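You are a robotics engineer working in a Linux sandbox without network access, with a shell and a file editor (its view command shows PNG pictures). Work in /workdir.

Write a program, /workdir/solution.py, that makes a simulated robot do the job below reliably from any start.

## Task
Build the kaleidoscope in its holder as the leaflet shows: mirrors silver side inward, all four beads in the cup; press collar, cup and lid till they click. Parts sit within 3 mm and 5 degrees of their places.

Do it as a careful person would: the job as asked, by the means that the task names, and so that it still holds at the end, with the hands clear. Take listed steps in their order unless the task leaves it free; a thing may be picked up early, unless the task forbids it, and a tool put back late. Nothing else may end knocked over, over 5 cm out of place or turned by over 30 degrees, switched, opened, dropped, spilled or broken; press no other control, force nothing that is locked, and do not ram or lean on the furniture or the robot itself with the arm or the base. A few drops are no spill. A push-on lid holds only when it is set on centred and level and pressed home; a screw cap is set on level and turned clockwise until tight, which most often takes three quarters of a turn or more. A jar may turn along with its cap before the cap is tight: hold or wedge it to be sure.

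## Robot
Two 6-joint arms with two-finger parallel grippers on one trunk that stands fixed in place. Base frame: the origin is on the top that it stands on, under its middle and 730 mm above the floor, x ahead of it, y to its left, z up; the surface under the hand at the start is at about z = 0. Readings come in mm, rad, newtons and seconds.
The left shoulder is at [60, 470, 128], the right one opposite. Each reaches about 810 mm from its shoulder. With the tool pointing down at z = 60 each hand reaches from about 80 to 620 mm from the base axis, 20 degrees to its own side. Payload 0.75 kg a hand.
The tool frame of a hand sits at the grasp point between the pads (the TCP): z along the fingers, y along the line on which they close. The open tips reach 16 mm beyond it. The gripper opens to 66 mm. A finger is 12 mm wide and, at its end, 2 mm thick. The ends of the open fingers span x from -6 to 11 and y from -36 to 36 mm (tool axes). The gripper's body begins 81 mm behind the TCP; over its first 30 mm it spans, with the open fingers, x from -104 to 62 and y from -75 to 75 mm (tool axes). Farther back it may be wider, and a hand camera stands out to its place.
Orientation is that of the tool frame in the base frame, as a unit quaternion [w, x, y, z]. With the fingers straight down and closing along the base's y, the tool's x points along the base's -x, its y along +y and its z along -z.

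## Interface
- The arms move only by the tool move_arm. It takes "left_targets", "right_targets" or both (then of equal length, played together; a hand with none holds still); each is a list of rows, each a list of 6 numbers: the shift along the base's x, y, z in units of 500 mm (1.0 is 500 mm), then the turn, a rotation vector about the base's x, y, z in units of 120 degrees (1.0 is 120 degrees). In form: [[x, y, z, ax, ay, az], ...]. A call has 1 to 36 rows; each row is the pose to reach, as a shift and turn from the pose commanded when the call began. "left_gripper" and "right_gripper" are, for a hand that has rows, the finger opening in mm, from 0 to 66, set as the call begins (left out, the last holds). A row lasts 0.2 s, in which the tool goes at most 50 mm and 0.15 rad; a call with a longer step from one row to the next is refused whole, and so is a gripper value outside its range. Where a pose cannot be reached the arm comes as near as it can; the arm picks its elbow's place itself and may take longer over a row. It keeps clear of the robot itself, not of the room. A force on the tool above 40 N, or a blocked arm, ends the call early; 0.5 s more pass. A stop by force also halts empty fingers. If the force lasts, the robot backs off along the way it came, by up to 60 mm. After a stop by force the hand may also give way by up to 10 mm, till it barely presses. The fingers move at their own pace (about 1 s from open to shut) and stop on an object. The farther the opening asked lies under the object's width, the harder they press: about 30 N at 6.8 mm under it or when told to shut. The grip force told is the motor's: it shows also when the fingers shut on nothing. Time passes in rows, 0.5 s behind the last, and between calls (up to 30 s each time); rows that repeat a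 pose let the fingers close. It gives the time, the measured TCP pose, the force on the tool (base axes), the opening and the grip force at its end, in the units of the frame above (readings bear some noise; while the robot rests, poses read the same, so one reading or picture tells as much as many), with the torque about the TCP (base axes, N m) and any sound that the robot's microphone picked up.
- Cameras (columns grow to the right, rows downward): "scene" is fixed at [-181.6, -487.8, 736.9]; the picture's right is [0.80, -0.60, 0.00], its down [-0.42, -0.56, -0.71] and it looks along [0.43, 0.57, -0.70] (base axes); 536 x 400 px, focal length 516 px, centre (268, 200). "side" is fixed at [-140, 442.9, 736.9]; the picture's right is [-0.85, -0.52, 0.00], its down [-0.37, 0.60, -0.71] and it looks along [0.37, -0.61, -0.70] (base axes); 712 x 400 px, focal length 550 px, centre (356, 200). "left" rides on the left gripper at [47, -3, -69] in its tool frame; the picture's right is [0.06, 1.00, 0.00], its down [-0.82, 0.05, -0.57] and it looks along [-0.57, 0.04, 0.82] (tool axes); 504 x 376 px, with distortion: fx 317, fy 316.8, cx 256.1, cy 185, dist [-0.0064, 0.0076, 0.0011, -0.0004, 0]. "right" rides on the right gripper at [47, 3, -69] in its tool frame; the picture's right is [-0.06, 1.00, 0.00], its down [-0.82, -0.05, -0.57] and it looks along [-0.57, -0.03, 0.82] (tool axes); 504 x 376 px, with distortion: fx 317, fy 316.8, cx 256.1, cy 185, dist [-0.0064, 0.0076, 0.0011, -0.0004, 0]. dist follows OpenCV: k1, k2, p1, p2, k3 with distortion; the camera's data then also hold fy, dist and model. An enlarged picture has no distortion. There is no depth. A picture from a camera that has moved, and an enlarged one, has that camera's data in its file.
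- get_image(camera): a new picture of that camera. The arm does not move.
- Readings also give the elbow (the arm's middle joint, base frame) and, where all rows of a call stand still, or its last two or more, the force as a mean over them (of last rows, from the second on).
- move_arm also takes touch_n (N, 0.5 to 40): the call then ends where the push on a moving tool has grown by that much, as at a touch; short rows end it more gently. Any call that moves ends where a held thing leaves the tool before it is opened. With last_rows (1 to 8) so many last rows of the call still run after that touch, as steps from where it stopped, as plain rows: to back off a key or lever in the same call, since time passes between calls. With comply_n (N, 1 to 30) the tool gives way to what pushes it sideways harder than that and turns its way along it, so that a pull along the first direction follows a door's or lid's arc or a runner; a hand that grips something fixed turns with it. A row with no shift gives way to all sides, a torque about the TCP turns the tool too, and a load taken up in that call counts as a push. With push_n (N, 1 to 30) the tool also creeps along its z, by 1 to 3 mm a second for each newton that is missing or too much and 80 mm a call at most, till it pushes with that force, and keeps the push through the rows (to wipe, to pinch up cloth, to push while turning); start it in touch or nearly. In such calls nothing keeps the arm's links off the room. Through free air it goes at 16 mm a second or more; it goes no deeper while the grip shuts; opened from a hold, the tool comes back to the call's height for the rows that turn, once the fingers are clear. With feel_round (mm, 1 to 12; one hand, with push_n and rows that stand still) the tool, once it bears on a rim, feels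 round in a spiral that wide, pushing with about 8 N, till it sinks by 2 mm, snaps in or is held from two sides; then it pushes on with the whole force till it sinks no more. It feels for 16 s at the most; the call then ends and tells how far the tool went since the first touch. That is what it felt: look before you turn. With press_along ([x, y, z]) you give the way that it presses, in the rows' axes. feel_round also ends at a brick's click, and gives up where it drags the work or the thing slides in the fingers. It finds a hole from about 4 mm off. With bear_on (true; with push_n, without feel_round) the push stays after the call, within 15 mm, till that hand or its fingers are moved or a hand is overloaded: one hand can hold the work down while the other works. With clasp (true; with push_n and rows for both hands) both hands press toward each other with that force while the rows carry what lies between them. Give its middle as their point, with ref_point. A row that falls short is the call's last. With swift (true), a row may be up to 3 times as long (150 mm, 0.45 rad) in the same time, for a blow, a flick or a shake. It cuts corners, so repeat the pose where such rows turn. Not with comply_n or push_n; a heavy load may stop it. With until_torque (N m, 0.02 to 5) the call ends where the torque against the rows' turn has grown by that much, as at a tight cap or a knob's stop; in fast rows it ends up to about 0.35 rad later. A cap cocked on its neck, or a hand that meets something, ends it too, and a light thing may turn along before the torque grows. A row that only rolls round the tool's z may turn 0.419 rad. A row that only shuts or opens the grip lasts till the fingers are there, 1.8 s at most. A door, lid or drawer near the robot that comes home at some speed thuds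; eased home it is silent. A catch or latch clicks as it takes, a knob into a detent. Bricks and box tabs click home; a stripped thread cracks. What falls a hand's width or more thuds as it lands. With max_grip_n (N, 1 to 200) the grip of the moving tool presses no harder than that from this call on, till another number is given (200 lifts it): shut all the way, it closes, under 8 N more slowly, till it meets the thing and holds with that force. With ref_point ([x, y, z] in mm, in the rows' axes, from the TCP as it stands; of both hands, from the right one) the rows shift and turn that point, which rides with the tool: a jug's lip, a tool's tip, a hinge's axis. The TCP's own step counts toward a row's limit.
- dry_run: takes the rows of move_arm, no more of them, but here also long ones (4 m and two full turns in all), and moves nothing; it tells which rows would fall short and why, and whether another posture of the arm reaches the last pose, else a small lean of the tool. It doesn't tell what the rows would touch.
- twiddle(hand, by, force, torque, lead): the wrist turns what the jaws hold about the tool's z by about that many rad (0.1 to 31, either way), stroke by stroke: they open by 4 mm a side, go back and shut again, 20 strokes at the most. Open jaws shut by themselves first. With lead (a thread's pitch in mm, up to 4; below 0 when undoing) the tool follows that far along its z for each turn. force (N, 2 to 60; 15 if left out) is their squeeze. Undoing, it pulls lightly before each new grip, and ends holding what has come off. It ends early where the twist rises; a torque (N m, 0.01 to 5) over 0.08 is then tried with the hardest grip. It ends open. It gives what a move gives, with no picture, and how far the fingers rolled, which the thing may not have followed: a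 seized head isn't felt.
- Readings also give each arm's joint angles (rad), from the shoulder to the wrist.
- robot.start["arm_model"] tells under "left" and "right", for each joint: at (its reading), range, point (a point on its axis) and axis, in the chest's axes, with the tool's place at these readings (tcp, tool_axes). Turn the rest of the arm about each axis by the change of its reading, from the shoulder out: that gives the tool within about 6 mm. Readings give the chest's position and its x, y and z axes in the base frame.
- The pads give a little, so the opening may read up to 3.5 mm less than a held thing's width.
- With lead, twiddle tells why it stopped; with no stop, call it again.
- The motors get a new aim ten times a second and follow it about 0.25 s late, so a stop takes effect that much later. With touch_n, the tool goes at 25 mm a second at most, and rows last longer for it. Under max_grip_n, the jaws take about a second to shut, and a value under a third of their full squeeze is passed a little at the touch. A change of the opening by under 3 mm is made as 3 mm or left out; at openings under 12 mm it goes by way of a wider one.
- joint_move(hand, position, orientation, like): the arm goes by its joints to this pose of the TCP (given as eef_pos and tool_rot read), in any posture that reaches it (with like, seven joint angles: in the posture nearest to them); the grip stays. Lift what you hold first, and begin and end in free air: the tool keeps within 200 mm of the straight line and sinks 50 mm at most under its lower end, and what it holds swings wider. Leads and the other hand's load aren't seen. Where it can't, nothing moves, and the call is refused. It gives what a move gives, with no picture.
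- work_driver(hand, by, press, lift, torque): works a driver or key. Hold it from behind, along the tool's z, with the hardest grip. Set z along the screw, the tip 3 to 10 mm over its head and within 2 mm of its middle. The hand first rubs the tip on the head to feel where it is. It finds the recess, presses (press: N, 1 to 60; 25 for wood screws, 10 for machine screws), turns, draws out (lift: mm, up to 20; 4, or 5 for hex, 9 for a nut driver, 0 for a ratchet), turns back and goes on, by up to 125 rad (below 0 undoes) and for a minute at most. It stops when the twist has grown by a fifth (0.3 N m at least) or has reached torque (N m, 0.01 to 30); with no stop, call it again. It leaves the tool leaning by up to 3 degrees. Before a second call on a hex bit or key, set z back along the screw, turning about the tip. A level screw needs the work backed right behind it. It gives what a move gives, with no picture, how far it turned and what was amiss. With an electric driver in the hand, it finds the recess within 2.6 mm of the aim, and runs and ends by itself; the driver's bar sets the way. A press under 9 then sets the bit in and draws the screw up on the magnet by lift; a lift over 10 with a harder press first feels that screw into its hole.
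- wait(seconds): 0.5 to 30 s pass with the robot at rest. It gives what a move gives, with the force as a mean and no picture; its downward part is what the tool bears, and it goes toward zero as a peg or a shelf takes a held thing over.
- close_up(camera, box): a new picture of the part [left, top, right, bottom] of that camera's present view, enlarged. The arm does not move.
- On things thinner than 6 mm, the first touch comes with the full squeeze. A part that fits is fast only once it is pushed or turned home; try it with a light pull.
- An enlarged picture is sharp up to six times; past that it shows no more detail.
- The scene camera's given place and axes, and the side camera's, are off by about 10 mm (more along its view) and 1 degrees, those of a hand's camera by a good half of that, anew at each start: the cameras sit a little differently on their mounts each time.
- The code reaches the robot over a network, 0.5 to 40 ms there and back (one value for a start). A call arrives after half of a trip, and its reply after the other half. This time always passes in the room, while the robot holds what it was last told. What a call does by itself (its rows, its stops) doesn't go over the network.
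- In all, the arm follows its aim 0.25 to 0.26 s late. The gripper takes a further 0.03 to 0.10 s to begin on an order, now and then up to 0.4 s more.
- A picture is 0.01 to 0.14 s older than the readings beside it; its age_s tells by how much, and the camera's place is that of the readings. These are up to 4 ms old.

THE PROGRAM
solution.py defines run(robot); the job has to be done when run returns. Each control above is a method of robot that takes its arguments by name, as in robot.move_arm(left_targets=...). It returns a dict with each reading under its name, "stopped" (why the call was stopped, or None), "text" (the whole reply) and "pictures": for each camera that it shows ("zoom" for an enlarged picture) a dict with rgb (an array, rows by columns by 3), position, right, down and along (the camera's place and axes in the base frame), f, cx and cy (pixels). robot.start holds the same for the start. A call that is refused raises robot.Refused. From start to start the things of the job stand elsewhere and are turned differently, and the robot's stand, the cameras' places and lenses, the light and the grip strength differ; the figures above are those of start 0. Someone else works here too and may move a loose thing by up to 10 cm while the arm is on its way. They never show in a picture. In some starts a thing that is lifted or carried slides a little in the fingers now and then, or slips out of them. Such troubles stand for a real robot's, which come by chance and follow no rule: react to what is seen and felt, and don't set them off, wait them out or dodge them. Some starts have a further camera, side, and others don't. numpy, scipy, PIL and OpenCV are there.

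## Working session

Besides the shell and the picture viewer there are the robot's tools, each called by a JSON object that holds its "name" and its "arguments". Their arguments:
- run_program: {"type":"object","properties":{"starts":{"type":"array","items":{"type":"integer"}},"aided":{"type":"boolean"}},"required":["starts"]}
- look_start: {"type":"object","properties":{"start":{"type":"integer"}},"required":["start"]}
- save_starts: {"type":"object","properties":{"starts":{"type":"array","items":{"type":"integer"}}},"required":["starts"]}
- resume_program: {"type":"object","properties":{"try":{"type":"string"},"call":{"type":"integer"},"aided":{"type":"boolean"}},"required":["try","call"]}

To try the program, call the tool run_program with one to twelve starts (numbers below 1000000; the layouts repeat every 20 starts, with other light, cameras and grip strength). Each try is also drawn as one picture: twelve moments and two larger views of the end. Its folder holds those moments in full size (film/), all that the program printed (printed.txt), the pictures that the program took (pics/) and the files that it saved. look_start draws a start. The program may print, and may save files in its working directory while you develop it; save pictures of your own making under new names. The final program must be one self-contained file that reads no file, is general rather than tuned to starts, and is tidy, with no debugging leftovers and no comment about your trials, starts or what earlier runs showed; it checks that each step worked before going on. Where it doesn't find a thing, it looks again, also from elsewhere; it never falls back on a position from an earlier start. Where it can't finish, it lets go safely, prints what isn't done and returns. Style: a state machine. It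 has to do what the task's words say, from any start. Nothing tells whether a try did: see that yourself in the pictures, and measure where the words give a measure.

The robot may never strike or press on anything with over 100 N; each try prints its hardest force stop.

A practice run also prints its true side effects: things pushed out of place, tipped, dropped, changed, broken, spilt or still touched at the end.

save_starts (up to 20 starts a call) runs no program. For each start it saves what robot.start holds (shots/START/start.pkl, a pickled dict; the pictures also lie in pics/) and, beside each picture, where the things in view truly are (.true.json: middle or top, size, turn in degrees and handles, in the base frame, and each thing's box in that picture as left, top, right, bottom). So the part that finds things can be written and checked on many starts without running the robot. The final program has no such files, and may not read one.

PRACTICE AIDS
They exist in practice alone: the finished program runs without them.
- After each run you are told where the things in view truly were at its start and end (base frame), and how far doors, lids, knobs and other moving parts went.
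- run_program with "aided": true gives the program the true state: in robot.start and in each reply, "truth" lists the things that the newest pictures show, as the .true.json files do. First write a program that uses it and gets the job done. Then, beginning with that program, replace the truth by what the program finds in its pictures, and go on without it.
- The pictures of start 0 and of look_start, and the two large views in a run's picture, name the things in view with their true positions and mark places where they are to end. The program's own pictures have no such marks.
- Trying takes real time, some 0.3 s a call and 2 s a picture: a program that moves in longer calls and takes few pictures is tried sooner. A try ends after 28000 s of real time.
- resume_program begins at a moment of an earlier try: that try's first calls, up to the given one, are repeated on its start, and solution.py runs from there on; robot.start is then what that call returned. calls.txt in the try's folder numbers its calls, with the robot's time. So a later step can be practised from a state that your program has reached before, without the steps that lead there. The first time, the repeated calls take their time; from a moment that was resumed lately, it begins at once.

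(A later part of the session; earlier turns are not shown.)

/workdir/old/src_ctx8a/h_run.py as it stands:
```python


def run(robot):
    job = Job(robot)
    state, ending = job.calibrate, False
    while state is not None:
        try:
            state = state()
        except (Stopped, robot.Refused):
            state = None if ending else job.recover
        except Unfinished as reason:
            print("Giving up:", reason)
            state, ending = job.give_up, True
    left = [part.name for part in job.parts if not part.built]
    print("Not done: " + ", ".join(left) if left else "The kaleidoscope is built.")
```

View /workdir/runs/031_start333/film.png

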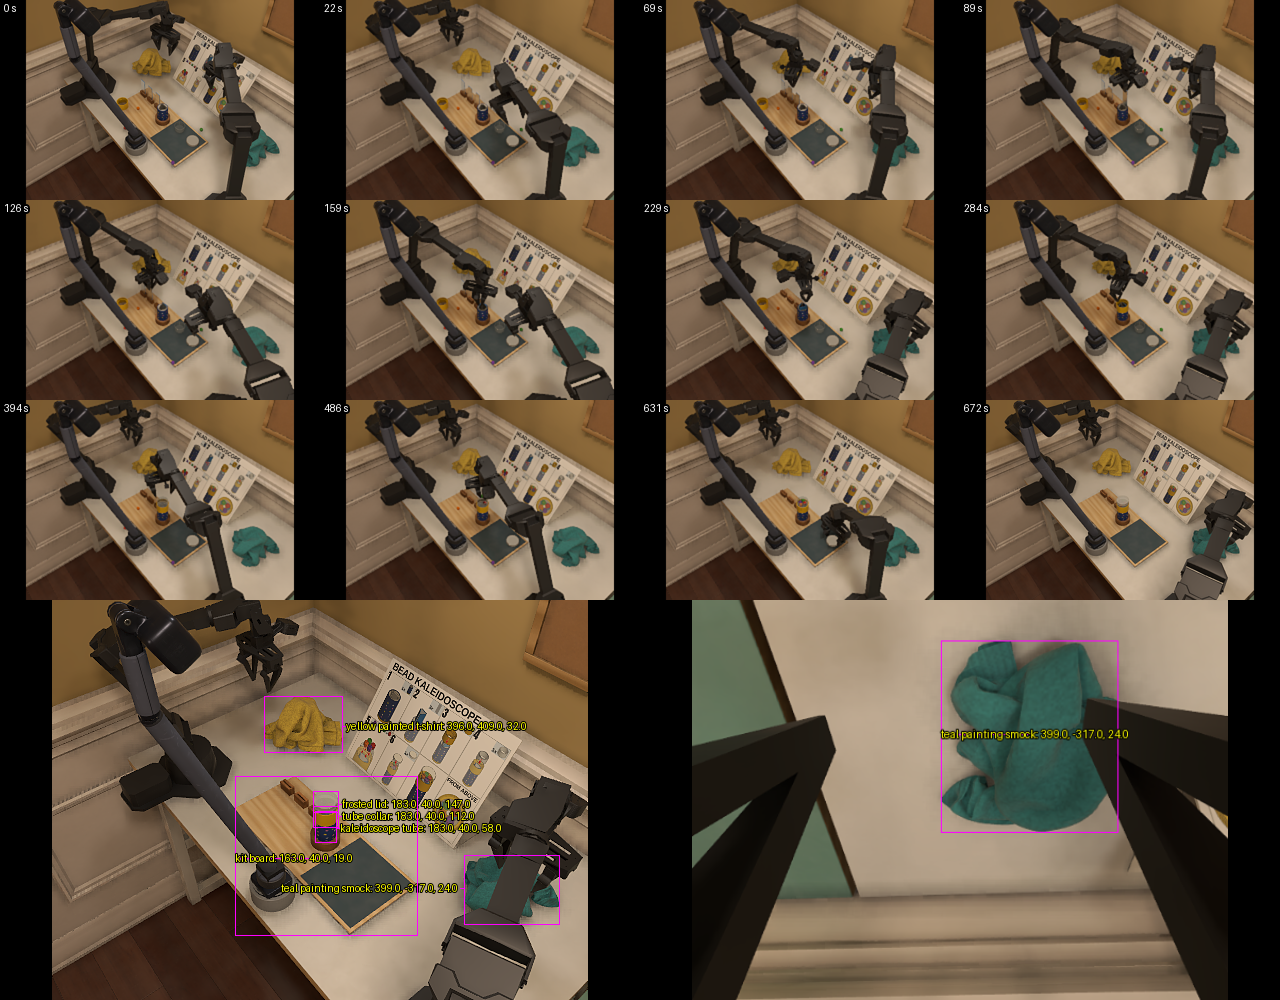

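```bash
cd /workdir && cat src/g_job.py | head -330
```

```text
# ---------------------------------------------------------------- the job

MIRROR_SEAT, COLLAR_SEAT, CUP_SEAT, LID_SEAT = 16.0, 94.0, 120.0, 141.0
SLOTS = [pose(11.8 * heading(turn) + MIRROR_SEAT * Z, rot(Z * turn)) for turn in np.array([0, 120, 240]) * DEG]
CUP_FLOOR, CUP_RIM, BEAD_CIRCLE = CUP_SEAT + 3.9, CUP_SEAT + CUP.height, 12.6
MOUTHS = {"mirror": TUBE_TOP, "collar": TUBE_TOP, "cup": COLLAR_SEAT + COLLAR.height, "bead": CUP_RIM, "lid": CUP_RIM}
PUSH_OPENINGS = {"collar": 44, "cup": 35, "lid": 0}
MOST_SEARCHES, MOST_TRIES, MOST_MISHAPS = 4, 12, 15

# Views of the left arm, mirrored for the right: the spot looked at, distance, yaw and slant in degrees.
SURVEY = [((-10, 50), 330, -90, 22), ((30, 110), 330, -150, 20), ((-10, 170), 300, -80, 8),
          ((-60, 120), 330, -20, 15), ((-20, 130), 320, 45, 22)]
# Places of the fingertips for a look at the top of the tube, in tip axes.
CHECK_SPOTS = [(12, 0, -40), (-5, 30, -40), (35, -20, -40)]
WATCHED = 150 * Z


class Unfinished(Exception):
    pass


def bead_spot(beads):
    """Where to let a bead go: by the cup's wall, clear of those in it and leaving room for more."""
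    spots = BEAD_CIRCLE * heading(np.arange(0, 360, 10) * DEG)
    room = np.array([min((np.hypot(*(spot - bead[:3, 3])[:2]) for bead in beads), default=0) for spot in spots])
    return pose(spots[np.abs(room - 18.5).argmin()] + CUP_FLOOR * Z)


def in_cup(foot):
    return foot[2] > TUBE_TOP and np.hypot(*foot[:2]) < 18


def park_pose(arm):
    return arm.true.base() @ pose((270, 390 * arm.side, 230), DOWN)


def watch_pose(arm, seat):
    """A pose from which the hand's camera sees both a face and an edge of a mirror over this seat."""
    bearings = arm.side * np.arange(50, 101, 10) * DEG
    bearing = max(bearings, key=lambda angle: abs(heading(angle) @ seat[:3, 0] * (heading(angle) @ seat[:3, 1])))
    turn = rot(Z * (bearing + np.pi)) @ rot(Y * -7 * DEG) @ DOWN
    return pose(WATCHED + 330 * heading(bearing) + 170 * Z - turn @ arm.mount[:3, 3], turn)


class Job:
    """The state machine: each state does one step, checks it, and returns the state that follows."""

    def __init__(self, robot):
        self.robot = robot
        self.arms = [Arm(robot, hand) for hand in ("left", "right")]
        self.parts = [Part(f"mirror {k + 1}", MIRROR, slot) for k, slot in enumerate(SLOTS)]
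        self.parts += [Part("collar", COLLAR, pose(COLLAR_SEAT * Z)), Part("cup", CUP, pose(CUP_SEAT * Z))]
        self.parts += [Part(f"{colour} bead", BEAD, bead_spot([]), colour=colour) for colour in BEAD_COLOURS]
        self.parts += [Part("lid", LID, pose(LID_SEAT * Z))]
        self.arm, self.idle = self.arms
        self.room = self.part = self.grasp = self.held = None
        self.views, self.calibrated = [], False
        self.searches = self.mishaps = 0

    def others(self):
        return [part for part in self.parts if part is not self.part]

    def count_try(self):
        self.part.tries += 1
        if self.part.tries > MOST_TRIES:
            raise Unfinished(f"the {self.part.name} could not be built in")

    # ---- getting about

    def top(self):
        """The height of the tallest thing on the table, with the present part taken as built in."""
        seated = 0 if self.part is None else self.part.seat[2, 3] + self.part.kind.height
        tops = [part.top() for part in self.parts if part.place is not None]
        return max([seated, BOARD_TOP + MIRROR.height] + tops)

    def cruise(self, kind=None):
        return self.top() + (GRIPS["mirror"][0] + 18 if kind is MIRROR else 40)

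    def lift_clear(self, arm, step=25):
        height = self.cruise(self.part.kind if self.held is not None and arm is self.arm else None)
        arm.rise_to(height, step)
        return height

    def travel(self, arm, target):
        """Goes up, across above everything, and down to the target."""
        if np.all(np.abs(gap(target, arm.tip())) < (8, 8, 8, 0.05, 0.05, 0.05)):
            return
        height = self.lift_clear(arm)
        arm.sweep_to(shifted(target, Z * max(0, height - target[2, 3])))
        if target[2, 3] < height:
            arm.line_to(target, step=20)

    def use(self, arm, station=park_pose):
        """Makes this the working arm, and sends the other to its station."""
        self.arm, self.idle = sorted(self.arms, key=lambda other: other is not arm)
        self.travel(self.idle, station(self.idle))

    # ---- looking

    def look(self, arm, *close_up):
        view = arm.picture(*close_up)
        if self.held is not None:
            hide(view, self.part.kind, self.arm.tip() @ self.held)
        arm.learn_from(view, any(part.built for part in self.parts if part.kind is COLLAR))
        arm.place_view(view)
        return view

    def survey(self, look):
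        """Views of the table from the working arm's side."""
        arm, views = self.arm, []
        for (x, y), distance, yaw, slant in SURVEY:
            turn = rot(Z * arm.side * yaw * DEG) @ rot(Y * (35 - slant) * DEG) @ DOWN
            camera = pose(rotation=turn) @ arm.mount
            target = pose((x, arm.side * y, BOARD_TOP) - camera[:3, 2] * distance - camera[:3, 3], turn)
            if arm.posture_for(target) is not None:
                self.travel(arm, target)
                views.append(look(arm))
        return views

    def find(self, part, views):
        """Looks for a loose part all over the table."""
        def vacant(middles):
            taken = [(other.middle(), other.kind.radius) for other in self.parts
                     if other is not part and other.place is not None and other.kind in (COLLAR, LID, CUP)]
            taken.append((np.zeros(3), HOLDER_RADIUS))
            gaps = [np.linalg.norm(middles[:, :2] - middle[:2], axis=1) - radius for middle, radius in taken]
            return np.min(gaps + [from_leaflet(middles, self.room.leaflet)], 0) > part.kind.radius - 10

        if part.kind is BEAD:
            return find_bead(part.colour, views, (0, BOARD_TOP), lambda foot: on_table(foot) and vacant(foot[None])[0])
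        if part.kind is MIRROR:
            return fit_mirror(views, pose(STANDS[self.parts.index(part)]))
        return find_round(part.kind, views, vacant)

    def find_again(self, part, views):
        """Looks for a loose part close to where it was."""
        if part.kind is BEAD:
            return track_bead(part.colour, views[-1], part.place[:3, 3])
        if part.kind is MIRROR:
            return fit_mirror(views, part.place)
        fit = fit_pose(part.kind.edges, views, part.place, weights((3, 3, 0.3), 0.5 * DEG), (8, 2), part.kind.contrast)
        return fit.pose if fit.found >= 70 and fit.share > 0.65 else fit_round(part.kind, views, part.middle())[0]

    def find_held(self, watched):
        """Finds how the part lies between the fingers. A mirror is seen edge on, so the idle hand looks too."""
        arm, kind = self.arm, self.part.kind
        views = [self.look(arm)]
        if kind is BEAD or (kind is MIRROR and not watched):
            return self.held
        if kind is MIRROR:
            views.append(self.look(self.idle, WATCHED, 170))
        views = [copy.copy(view) for view in views]
        for view in views:
            view.pose = inv(arm.tip()) @ (centred_on_tube(view) if kind is MIRROR else view.pose)
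        held = fit_held(kind, views, self.held)
        return self.held if held is None else held

    def find_seated(self, part, view):
        """Looks for a part on its seat."""
        if part.kind is BEAD:
            return find_bead(part.colour, [view], (CUP_FLOOR, CUP_FLOOR + 10), in_cup)
        if part.kind is MIRROR:
            return fit_mirror([view, self.look(self.idle, TUBE_TOP * Z, 120)], part.seat)
        fit = fit_pose(part.kind.edges, [view], part.seat, weights(2, 2 * DEG), (10, 5, 3), part.kind.contrast)
        return fit.pose if fit.share > 0.45 else None

    def stays_behind(self, held):
        """Whether the part just let go looks more as if on its seat than as if on either finger."""
        def found(place, turn):
            return fit_pose(kind.edges, [view], place, weights(1, turn), (8, 3), kind.contrast).found

        kind, view, tip = self.part.kind, self.look(self.arm), self.arm.tip()
        hanging = [shifted(tip @ held, side * tip[:3, 1] * (FULL_OPENING / 2 - kind.radius)) for side in (-1, 1)]
        return found(self.part.seat, DEG) > 0.9 * max(found(place, 2 * DEG) for place in hanging)

    def holding(self):
        """Whether the opening of the shut fingers fits the part."""
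        kind = self.part.kind
        return self.arm.opening > 0.5 if kind is MIRROR else abs(self.arm.opening + 1.5 - 2 * kind.radius) < 4

    # ---- where the hand has to be

    def over_part(self, rise):
        return drawn_back(self.part, self.grasp.pick, rise)

    def seated_tip(self, height):
        """The tip's pose with the part's foot at that height over its seat, turned as planned."""
        part = self.part
        now = self.grasp.put @ self.held
        turn = part.seat[:3, :3] if part.kind is MIRROR else swing(now[:3, 2], Z) @ now[:3, :3]
        aside = 0.9 * heading(2.4 * part.misses) if part.misses > 1 else 0
        return pose((*part.seat[:2, 3], height) + aside * np.ones(3), turn) @ inv(self.held)

    def foot_height(self):
        return carry(self.arm.tip(), self.held[:3, 3])[2]

    # ---- states

    def find_kit(self):
        """Parks the arms and finds the kit and the leaflet; the fixed cameras take turns if it has to look again."""
        if self.searches == MOST_SEARCHES:
            raise Unfinished("the kit is not found")
        for arm in self.arms:
            arm.sweep_to(park_pose(arm))
            arm.anchor()
        cameras = [name for name in ("scene", "side") if name in self.robot.start["pictures"]]
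        camera = cameras[self.searches % len(cameras)]
        self.searches += 1
        view = View(self.robot.get_image(camera=camera)["pictures"][camera])
        kit = search_kit(view)
        if kit.share < 0.45:
            return self.find_kit
        view.pose = inv(kit.pose) @ view.pose
        stand = inv(pose(kit.pose[:3, 3] * (1, 1, 0), rot(Z * rotvec(kit.pose[:3, :3])[2])))
        self.room = Room(stand, search_leaflet(view).pose)
        for arm in self.arms:
            arm.true = TrueArm(arm.chain, stand)
        return self.calibrate

    def calibrate(self):
        """Learns how each hand's camera sits, and each arm's true pose, from views of the kit."""
        surveys = []
        for arm in self.arms[::-1]:
            self.use(arm)
            views = self.survey(Arm.picture)
            arm.mount = fit_mount(views, arm.opening, arm.mount)
            for view in views:
                arm.place_view(view)
                arm.learn_from(view)
            for view in views:
                arm.place_view(view)
            if len(arm.true.seen) < 3:
                return self.find_kit
            surveys += views
        self.views, self.room = surveys, self.room._replace(trunk=self.arm.true.base())
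        self.calibrated = True
        return self.find_parts

    def find_parts(self):
        for kind in (COLLAR, LID, CUP, BEAD, MIRROR):
            for part in self.parts:
                if part.kind is kind and not part.built:
                    part.place = self.find(part, self.views)
        return self.check if self.part is not None and self.part.place is None else self.choose

    def look_around(self):
        """Takes new views of the whole table."""
        self.views = []
        for arm in (self.arm, self.idle):
            self.use(arm)
            self.lift_clear(arm)
            arm.grip(FULL_OPENING)
            self.views += self.survey(self.look)
        for part in self.parts:
            if not part.built:
                part.place = None
        return self.find_parts

    def choose(self):
        """Takes up the next part of the leaflet, and chooses the arm and the grasp for it."""
        self.part = part = next((part for part in self.parts if not part.built), None)
        if part is None:
            return self.finish
        self.count_try()
        if part.place is None:
            return self.look_around
        if part.kind is BEAD:
            part.seat = bead_spot([other.place for other in self.parts if other.kind is BEAD and other.built])
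        station = (lambda idle: watch_pose(idle, part.seat)) if part.kind is MIRROR else park_pose
        choices = (grasps(part, self.others(), self.room, self.arms, self.cruise(part.kind), bend)
                   for bend in (PLANNED_BEND, LEAST_BEND))
        for self.grasp in itertools.chain.from_iterable(choices):
            arm, over = self.grasp.arm, self.grasp.over
            self.lift_clear(arm)
            self.use(arm, station)
            if arm.may_follow(arm.sweep(arm.joints, over) + arm.sweep(over, self.grasp.deepest)):
                if part.kind is MIRROR:
                    self.look(self.idle)
                return self.approach
        return self.look_around

    def approach(self):
        """Comes down toward the part in two stages, and finds it anew at each."""
        arm, part = self.arm, self.part
        arm.grip(self.grasp.opening)
        self.travel(arm, self.over_part(FAR_LOOK))
        for rise in (FAR_LOOK, NEAR_LOOK):
            if rise < FAR_LOOK:
                arm.line_to(self.over_part(rise))
            place = self.find_again(part, [self.look(arm)])
            if place is None:
                part.failed.append(self.grasp.pick)
                return self.look_around
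            before = part.place
            turn = place[:3, :3] if part.kind is MIRROR else swing(before[:3, 2], place[:3, 2]) @ before[:3, :3]
            part.place = pose(place[:3, 3], turn)
            if np.linalg.norm(place[:3, 3] - before[:3, 3]) + 50 * angle_between(place[:3, 2], before[:3, 2]) > 8:
                return self.choose
            self.grasp = self.grasp._replace(pick=part.place @ inv(before) @ self.grasp.pick)
        return self.take

    def take(self):
        """Lowers the fingers round the part, shuts them and lifts it."""
        arm, part, pick = self.arm, self.part, self.grasp.pick
        way = -part.place[:3, 2]
        arm.line_to(self.over_part(5))
        arm.settle(pick, np.zeros(3), way, 0.8)
        arm.line_to(shifted(pick, -2 * way), step=6)
        arm.settle(pick, np.zeros(3), way, 0.8, rounds=4)
        for _ in range(3):
            short = (pick[:3, 3] - arm.tip()[:3, 3]) @ way
            if short > 1.2:
                arm.line_to(shifted(arm.tip(), short * way))
        if (pick[:3, 3] - arm.tip()[:3, 3]) @ way < 3.5:
            arm.grip(0)
            if self.holding():
                self.held, part.place = inv(arm.tip()) @ part.place, None
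                self.held[1, 3] = 0
                arm.line_to(shifted(arm.tip(), -way * (35 if part.kind is MIRROR else 15)), step=8)
                return self.carry_over
            arm.grip(self.grasp.opening)
        part.failed.append(pick)
        arm.line_to(self.over_part(30))
        return self.choose

    def carry_over(self):
        """Lifts the part clear, sees how it is held, and carries it over the tube."""
        arm, part = self.arm, self.part
```

```bash
cd /workdir && cat src/g_job.py | tail -n +331; cat src/h_run.py; ls runs/031_start324/pics | tail -12
```

```text
        height = self.lift_clear(arm)
        self.held = self.find_held(watched=False)
        put = choose_put(arm, part, inv(self.held), height, LEAST_BEND)
        if put is not None:
            self.grasp = self.grasp._replace(put=put)
        self.travel(arm, self.seated_tip(max(MOUTHS[part.kind.name], MIRROR_SEAT + MIRROR.height) + 14))
        return self.aim

    def aim(self):
        """Lines the part up just over its mouth."""
        arm, mouth = self.arm, MOUTHS[self.part.kind.name]
        for height in (mouth + 8, mouth + 4):
            self.held = self.find_held(watched=True)
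            if not self.holding():
                raise Stopped("the part is gone")
            if height > mouth + 4:
                arm.settle(self.seated_tip(height), self.held[:3, 3], Z, 1.0, rounds=5)
            arm.line_to(self.seated_tip(height), step=6)
            arm.settle(self.seated_tip(height), self.held[:3, 3], Z, 0.5, rounds=8)
        if self.part.kind is BEAD:
            arm.line_to(self.seated_tip(CUP_RIM - 2))
            return self.drop_in
        return self.insert

    def insert(self):
        """Lowers the part into its mouth; if it is held up on the way, lifts it to aim anew."""
        arm, part = self.arm, self.part
        mouth = MOUTHS[part.kind.name]
        arm.clicked = False
        heights = [mouth - 7]
        if part.kind is MIRROR:
            heights += [65, max(MIRROR_SEAT + 1, TUBE_TOP + 8 - self.seated_tip(0)[2, 3])]
        for height in heights:
            arm.line_to(self.seated_tip(height), step=4 if height > 80 else 8)
            if self.foot_height() > height + (4 if height > 80 else 7):
                arm.rise_to(self.seated_tip(mouth + 14)[2, 3], step=8)
                part.misses += 1
                self.count_try()
                return self.aim
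        return self.drop_in if part.kind is MIRROR else self.press

    def press(self):
        """Presses the part home while holding it."""
        self.arm.press_down(self.seated_tip(self.part.seat[2, 3] - 6)[2, 3])
        self.part.clicked = self.arm.clicked
        return self.release

    def drop_in(self):
        """Lets a mirror or a bead sink the last bit, with the fingertips clear of the rim."""
        arm, part = self.arm, self.part
        if part.kind is MIRROR:
            arm.rise_to(TUBE_TOP + 8, step=4)
        arm.grip(9 if part.kind is MIRROR else 22)
        self.held = None
        return self.check

    def release(self):
        """Opens the hand, and dips it till the pressed part is seen to stay behind, as a rim may hook on a finger."""
        arm, part = self.arm, self.part
        seated, held = self.seated_tip(part.seat[2, 3]), self.held
        arm.grip(FULL_OPENING)
        self.held = None
        for dip in (2, 4, 6, 6):
            arm.line_to(shifted(seated, -dip * Z), step=3)
            arm.line_to(shifted(seated, 6 * Z), step=3)
            if self.stays_behind(held):
                break
        return self.check

    def overlooks(self, top):
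        """Poses of an upright hand, the working one if it can, whose camera looks down into the stack."""
        for spot in CHECK_SPOTS:
            for arm, yaw in itertools.product((self.arm, self.idle), np.array([0, 45, -45, 90, -90, 180]) * DEG):
                turn = rot(Z * yaw) @ swing(arm.tip()[:3, 2], -Z) @ arm.tip()[:3, :3]
                target = pose(top * Z + turn @ spot, turn)
                if arm.posture_for(target, PLANNED_BEND) is not None:
                    yield arm, target
                    break

    def check(self):
        """Sees that the part sits where it should; of beads, that all put in so far are in the cup."""
        part = self.part
        self.lift_clear(self.arm, step=10)
        unseen = [other for other in self.parts if other is part or (other.built and other.kind is part.kind is BEAD)]
        for arm, target in self.overlooks(self.top()):
            if arm is not self.arm:
                self.use(arm)
            self.travel(arm, target)
            arm.grip(FULL_OPENING)
            view = self.look(arm)
            for other in list(unseen):
                place = self.find_seated(other, view)
                if place is not None:
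                    other.place, other.built = place, True
                    unseen.remove(other)
            if not unseen:
                break
        for other in unseen:
            other.place, other.built = None, False
        if part.built and part.kind.name in PUSH_OPENINGS and not part.clicked:
            return self.push_home
        return self.choose

    def push_home(self):
        """Presses a part that lies on its seat with the fingertips, till it clicks."""
        arm, part = self.arm, self.part
        self.count_try()
        target = pose((0, 0, part.top() + 5), arm.tip()[:3, :3])
        arm.grip(PUSH_OPENINGS[part.kind.name])
        arm.line_to(target, step=8)
        arm.settle(target, np.zeros(3), Z, 0.6)
        arm.clicked = False
        arm.line_to(shifted(target, -8 * Z), step=4)
        arm.press_down(part.seat[2, 3] + part.kind.height - 14)
        part.clicked = arm.clicked or part.pushed
        part.pushed = True
        arm.rise_to(self.top() + 14, step=8)
        return self.check

    def recover(self):
        """After a move that ended early: gets into free air, and sees whether the part is still held."""
        self.mishaps += 1
        if self.mishaps > MOST_MISHAPS:
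            raise Unfinished("the arms were stopped too often")
        for arm in self.arms:
            arm.relax()
        if not self.calibrated:
            return self.find_kit
        if self.held is not None and self.holding():
            return self.carry_over
        self.held = None
        if self.part is None or self.part.built:
            return self.choose
        if self.part.place is None:
            return self.check
        if self.grasp is not None:
            self.part.failed.append(self.grasp.pick)
        return self.choose

    def give_up(self):
        """Puts a part that is still held back where it was taken."""
        if self.held is not None:
            self.travel(self.arm, shifted(self.grasp.pick, 40 * Z))
            self.arm.line_to(shifted(self.grasp.pick, Z), step=6)
            self.arm.grip(self.grasp.opening)
            self.held = None
        return self.finish

    def finish(self):
        for arm in (self.arm, self.idle):
            self.travel(arm, park_pose(arm))
        return None


def run(robot):
    job = Job(robot)
    state, ending = job.find_kit, False
    while state is not None:
        try:
            state = state()
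        except (Stopped, robot.Refused, np.linalg.LinAlgError):
            state = None if ending else job.recover
        except Unfinished as reason:
            print("Giving up:", reason)
            state, ending = job.give_up, True
    left = [part.name for part in job.parts if not part.built]
    print("Not done: " + ", ".join(left) if left else "The kaleidoscope is built.")
440_right.json
440_right.png
447_right.json
447_right.png
450_right.json
450_right.png
459_right.json
459_right.png
470_right.json
470_right.png
474_right.json
474_right.png
```

```bash
cd /workdir && python3 - <<'E'
import glob, cv2, numpy as np, os
tiles=[]
for d in sorted(glob.glob('runs/031_start*')):
    f=sorted(glob.glob(d+'/pics/*.png'))[-1]
    im=cv2.resize(cv2.imread(f),(378,282))
    cv2.putText(im,d[-3:]+' '+os.path.basename(f),(5,20),0,0.6,(0,255,255),2)
    tiles.append(im)
cv2.imwrite('/tmp/last_views.png',np.vstack([np.hstack(tiles[i:i+4]) for i in (0,4,8)]))
E
for d in runs/031_start*; do cmp -s $d/solution.py solution.py && echo -n "same "; done; echo; cut -d' ' -f4- runs/031_start*/calls.txt | sort | uniq -c | sort -rn | head
```

```text
same same same same same same same same same same same same 
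   4193 move_arm
    994 get_image
    129 dry_run
    118 close_up
     60 joint_move
```

View /tmp/last_views.png

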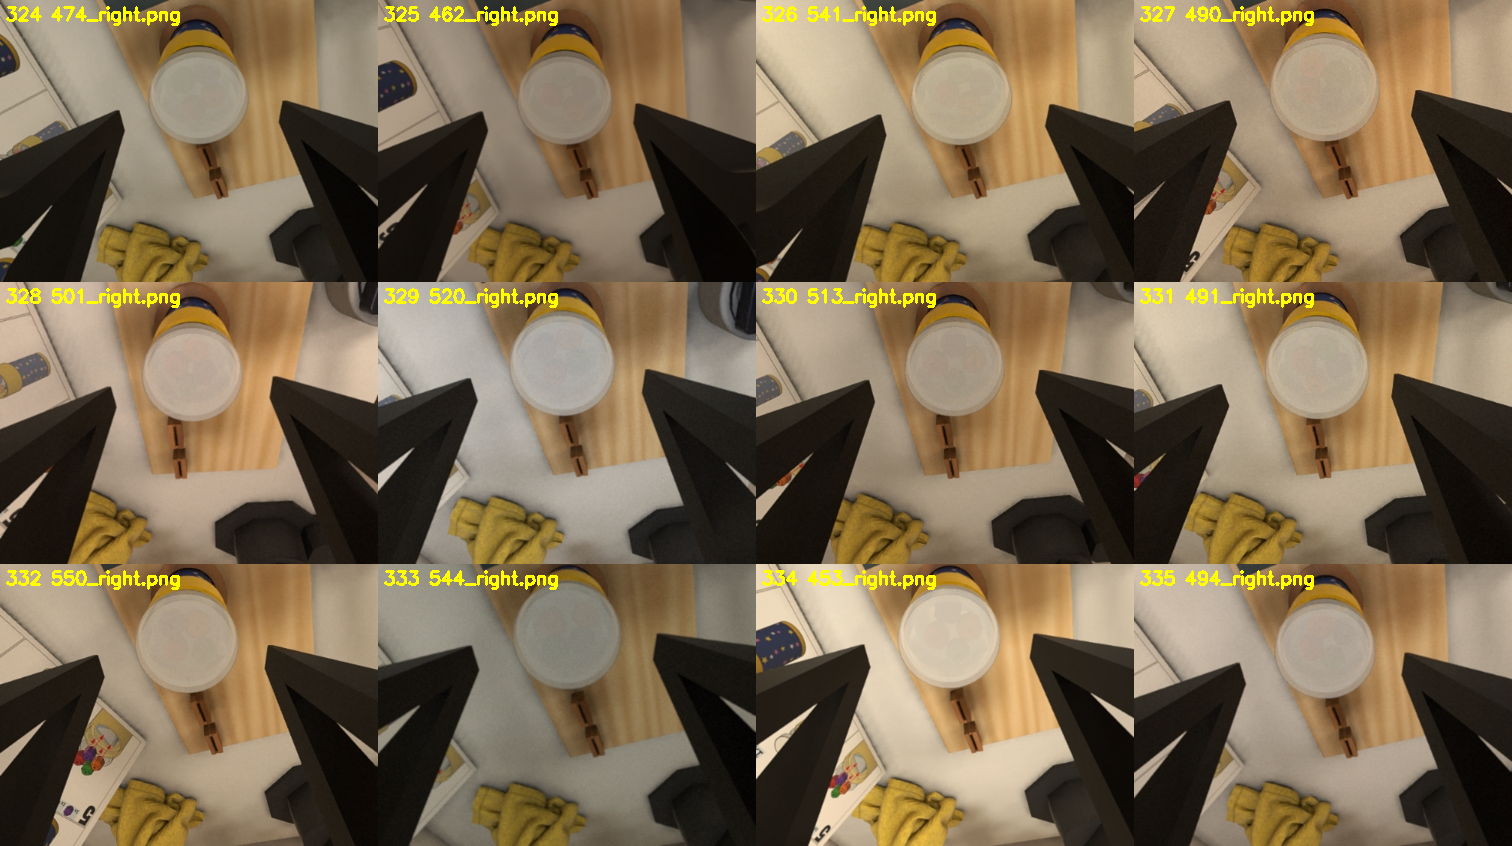

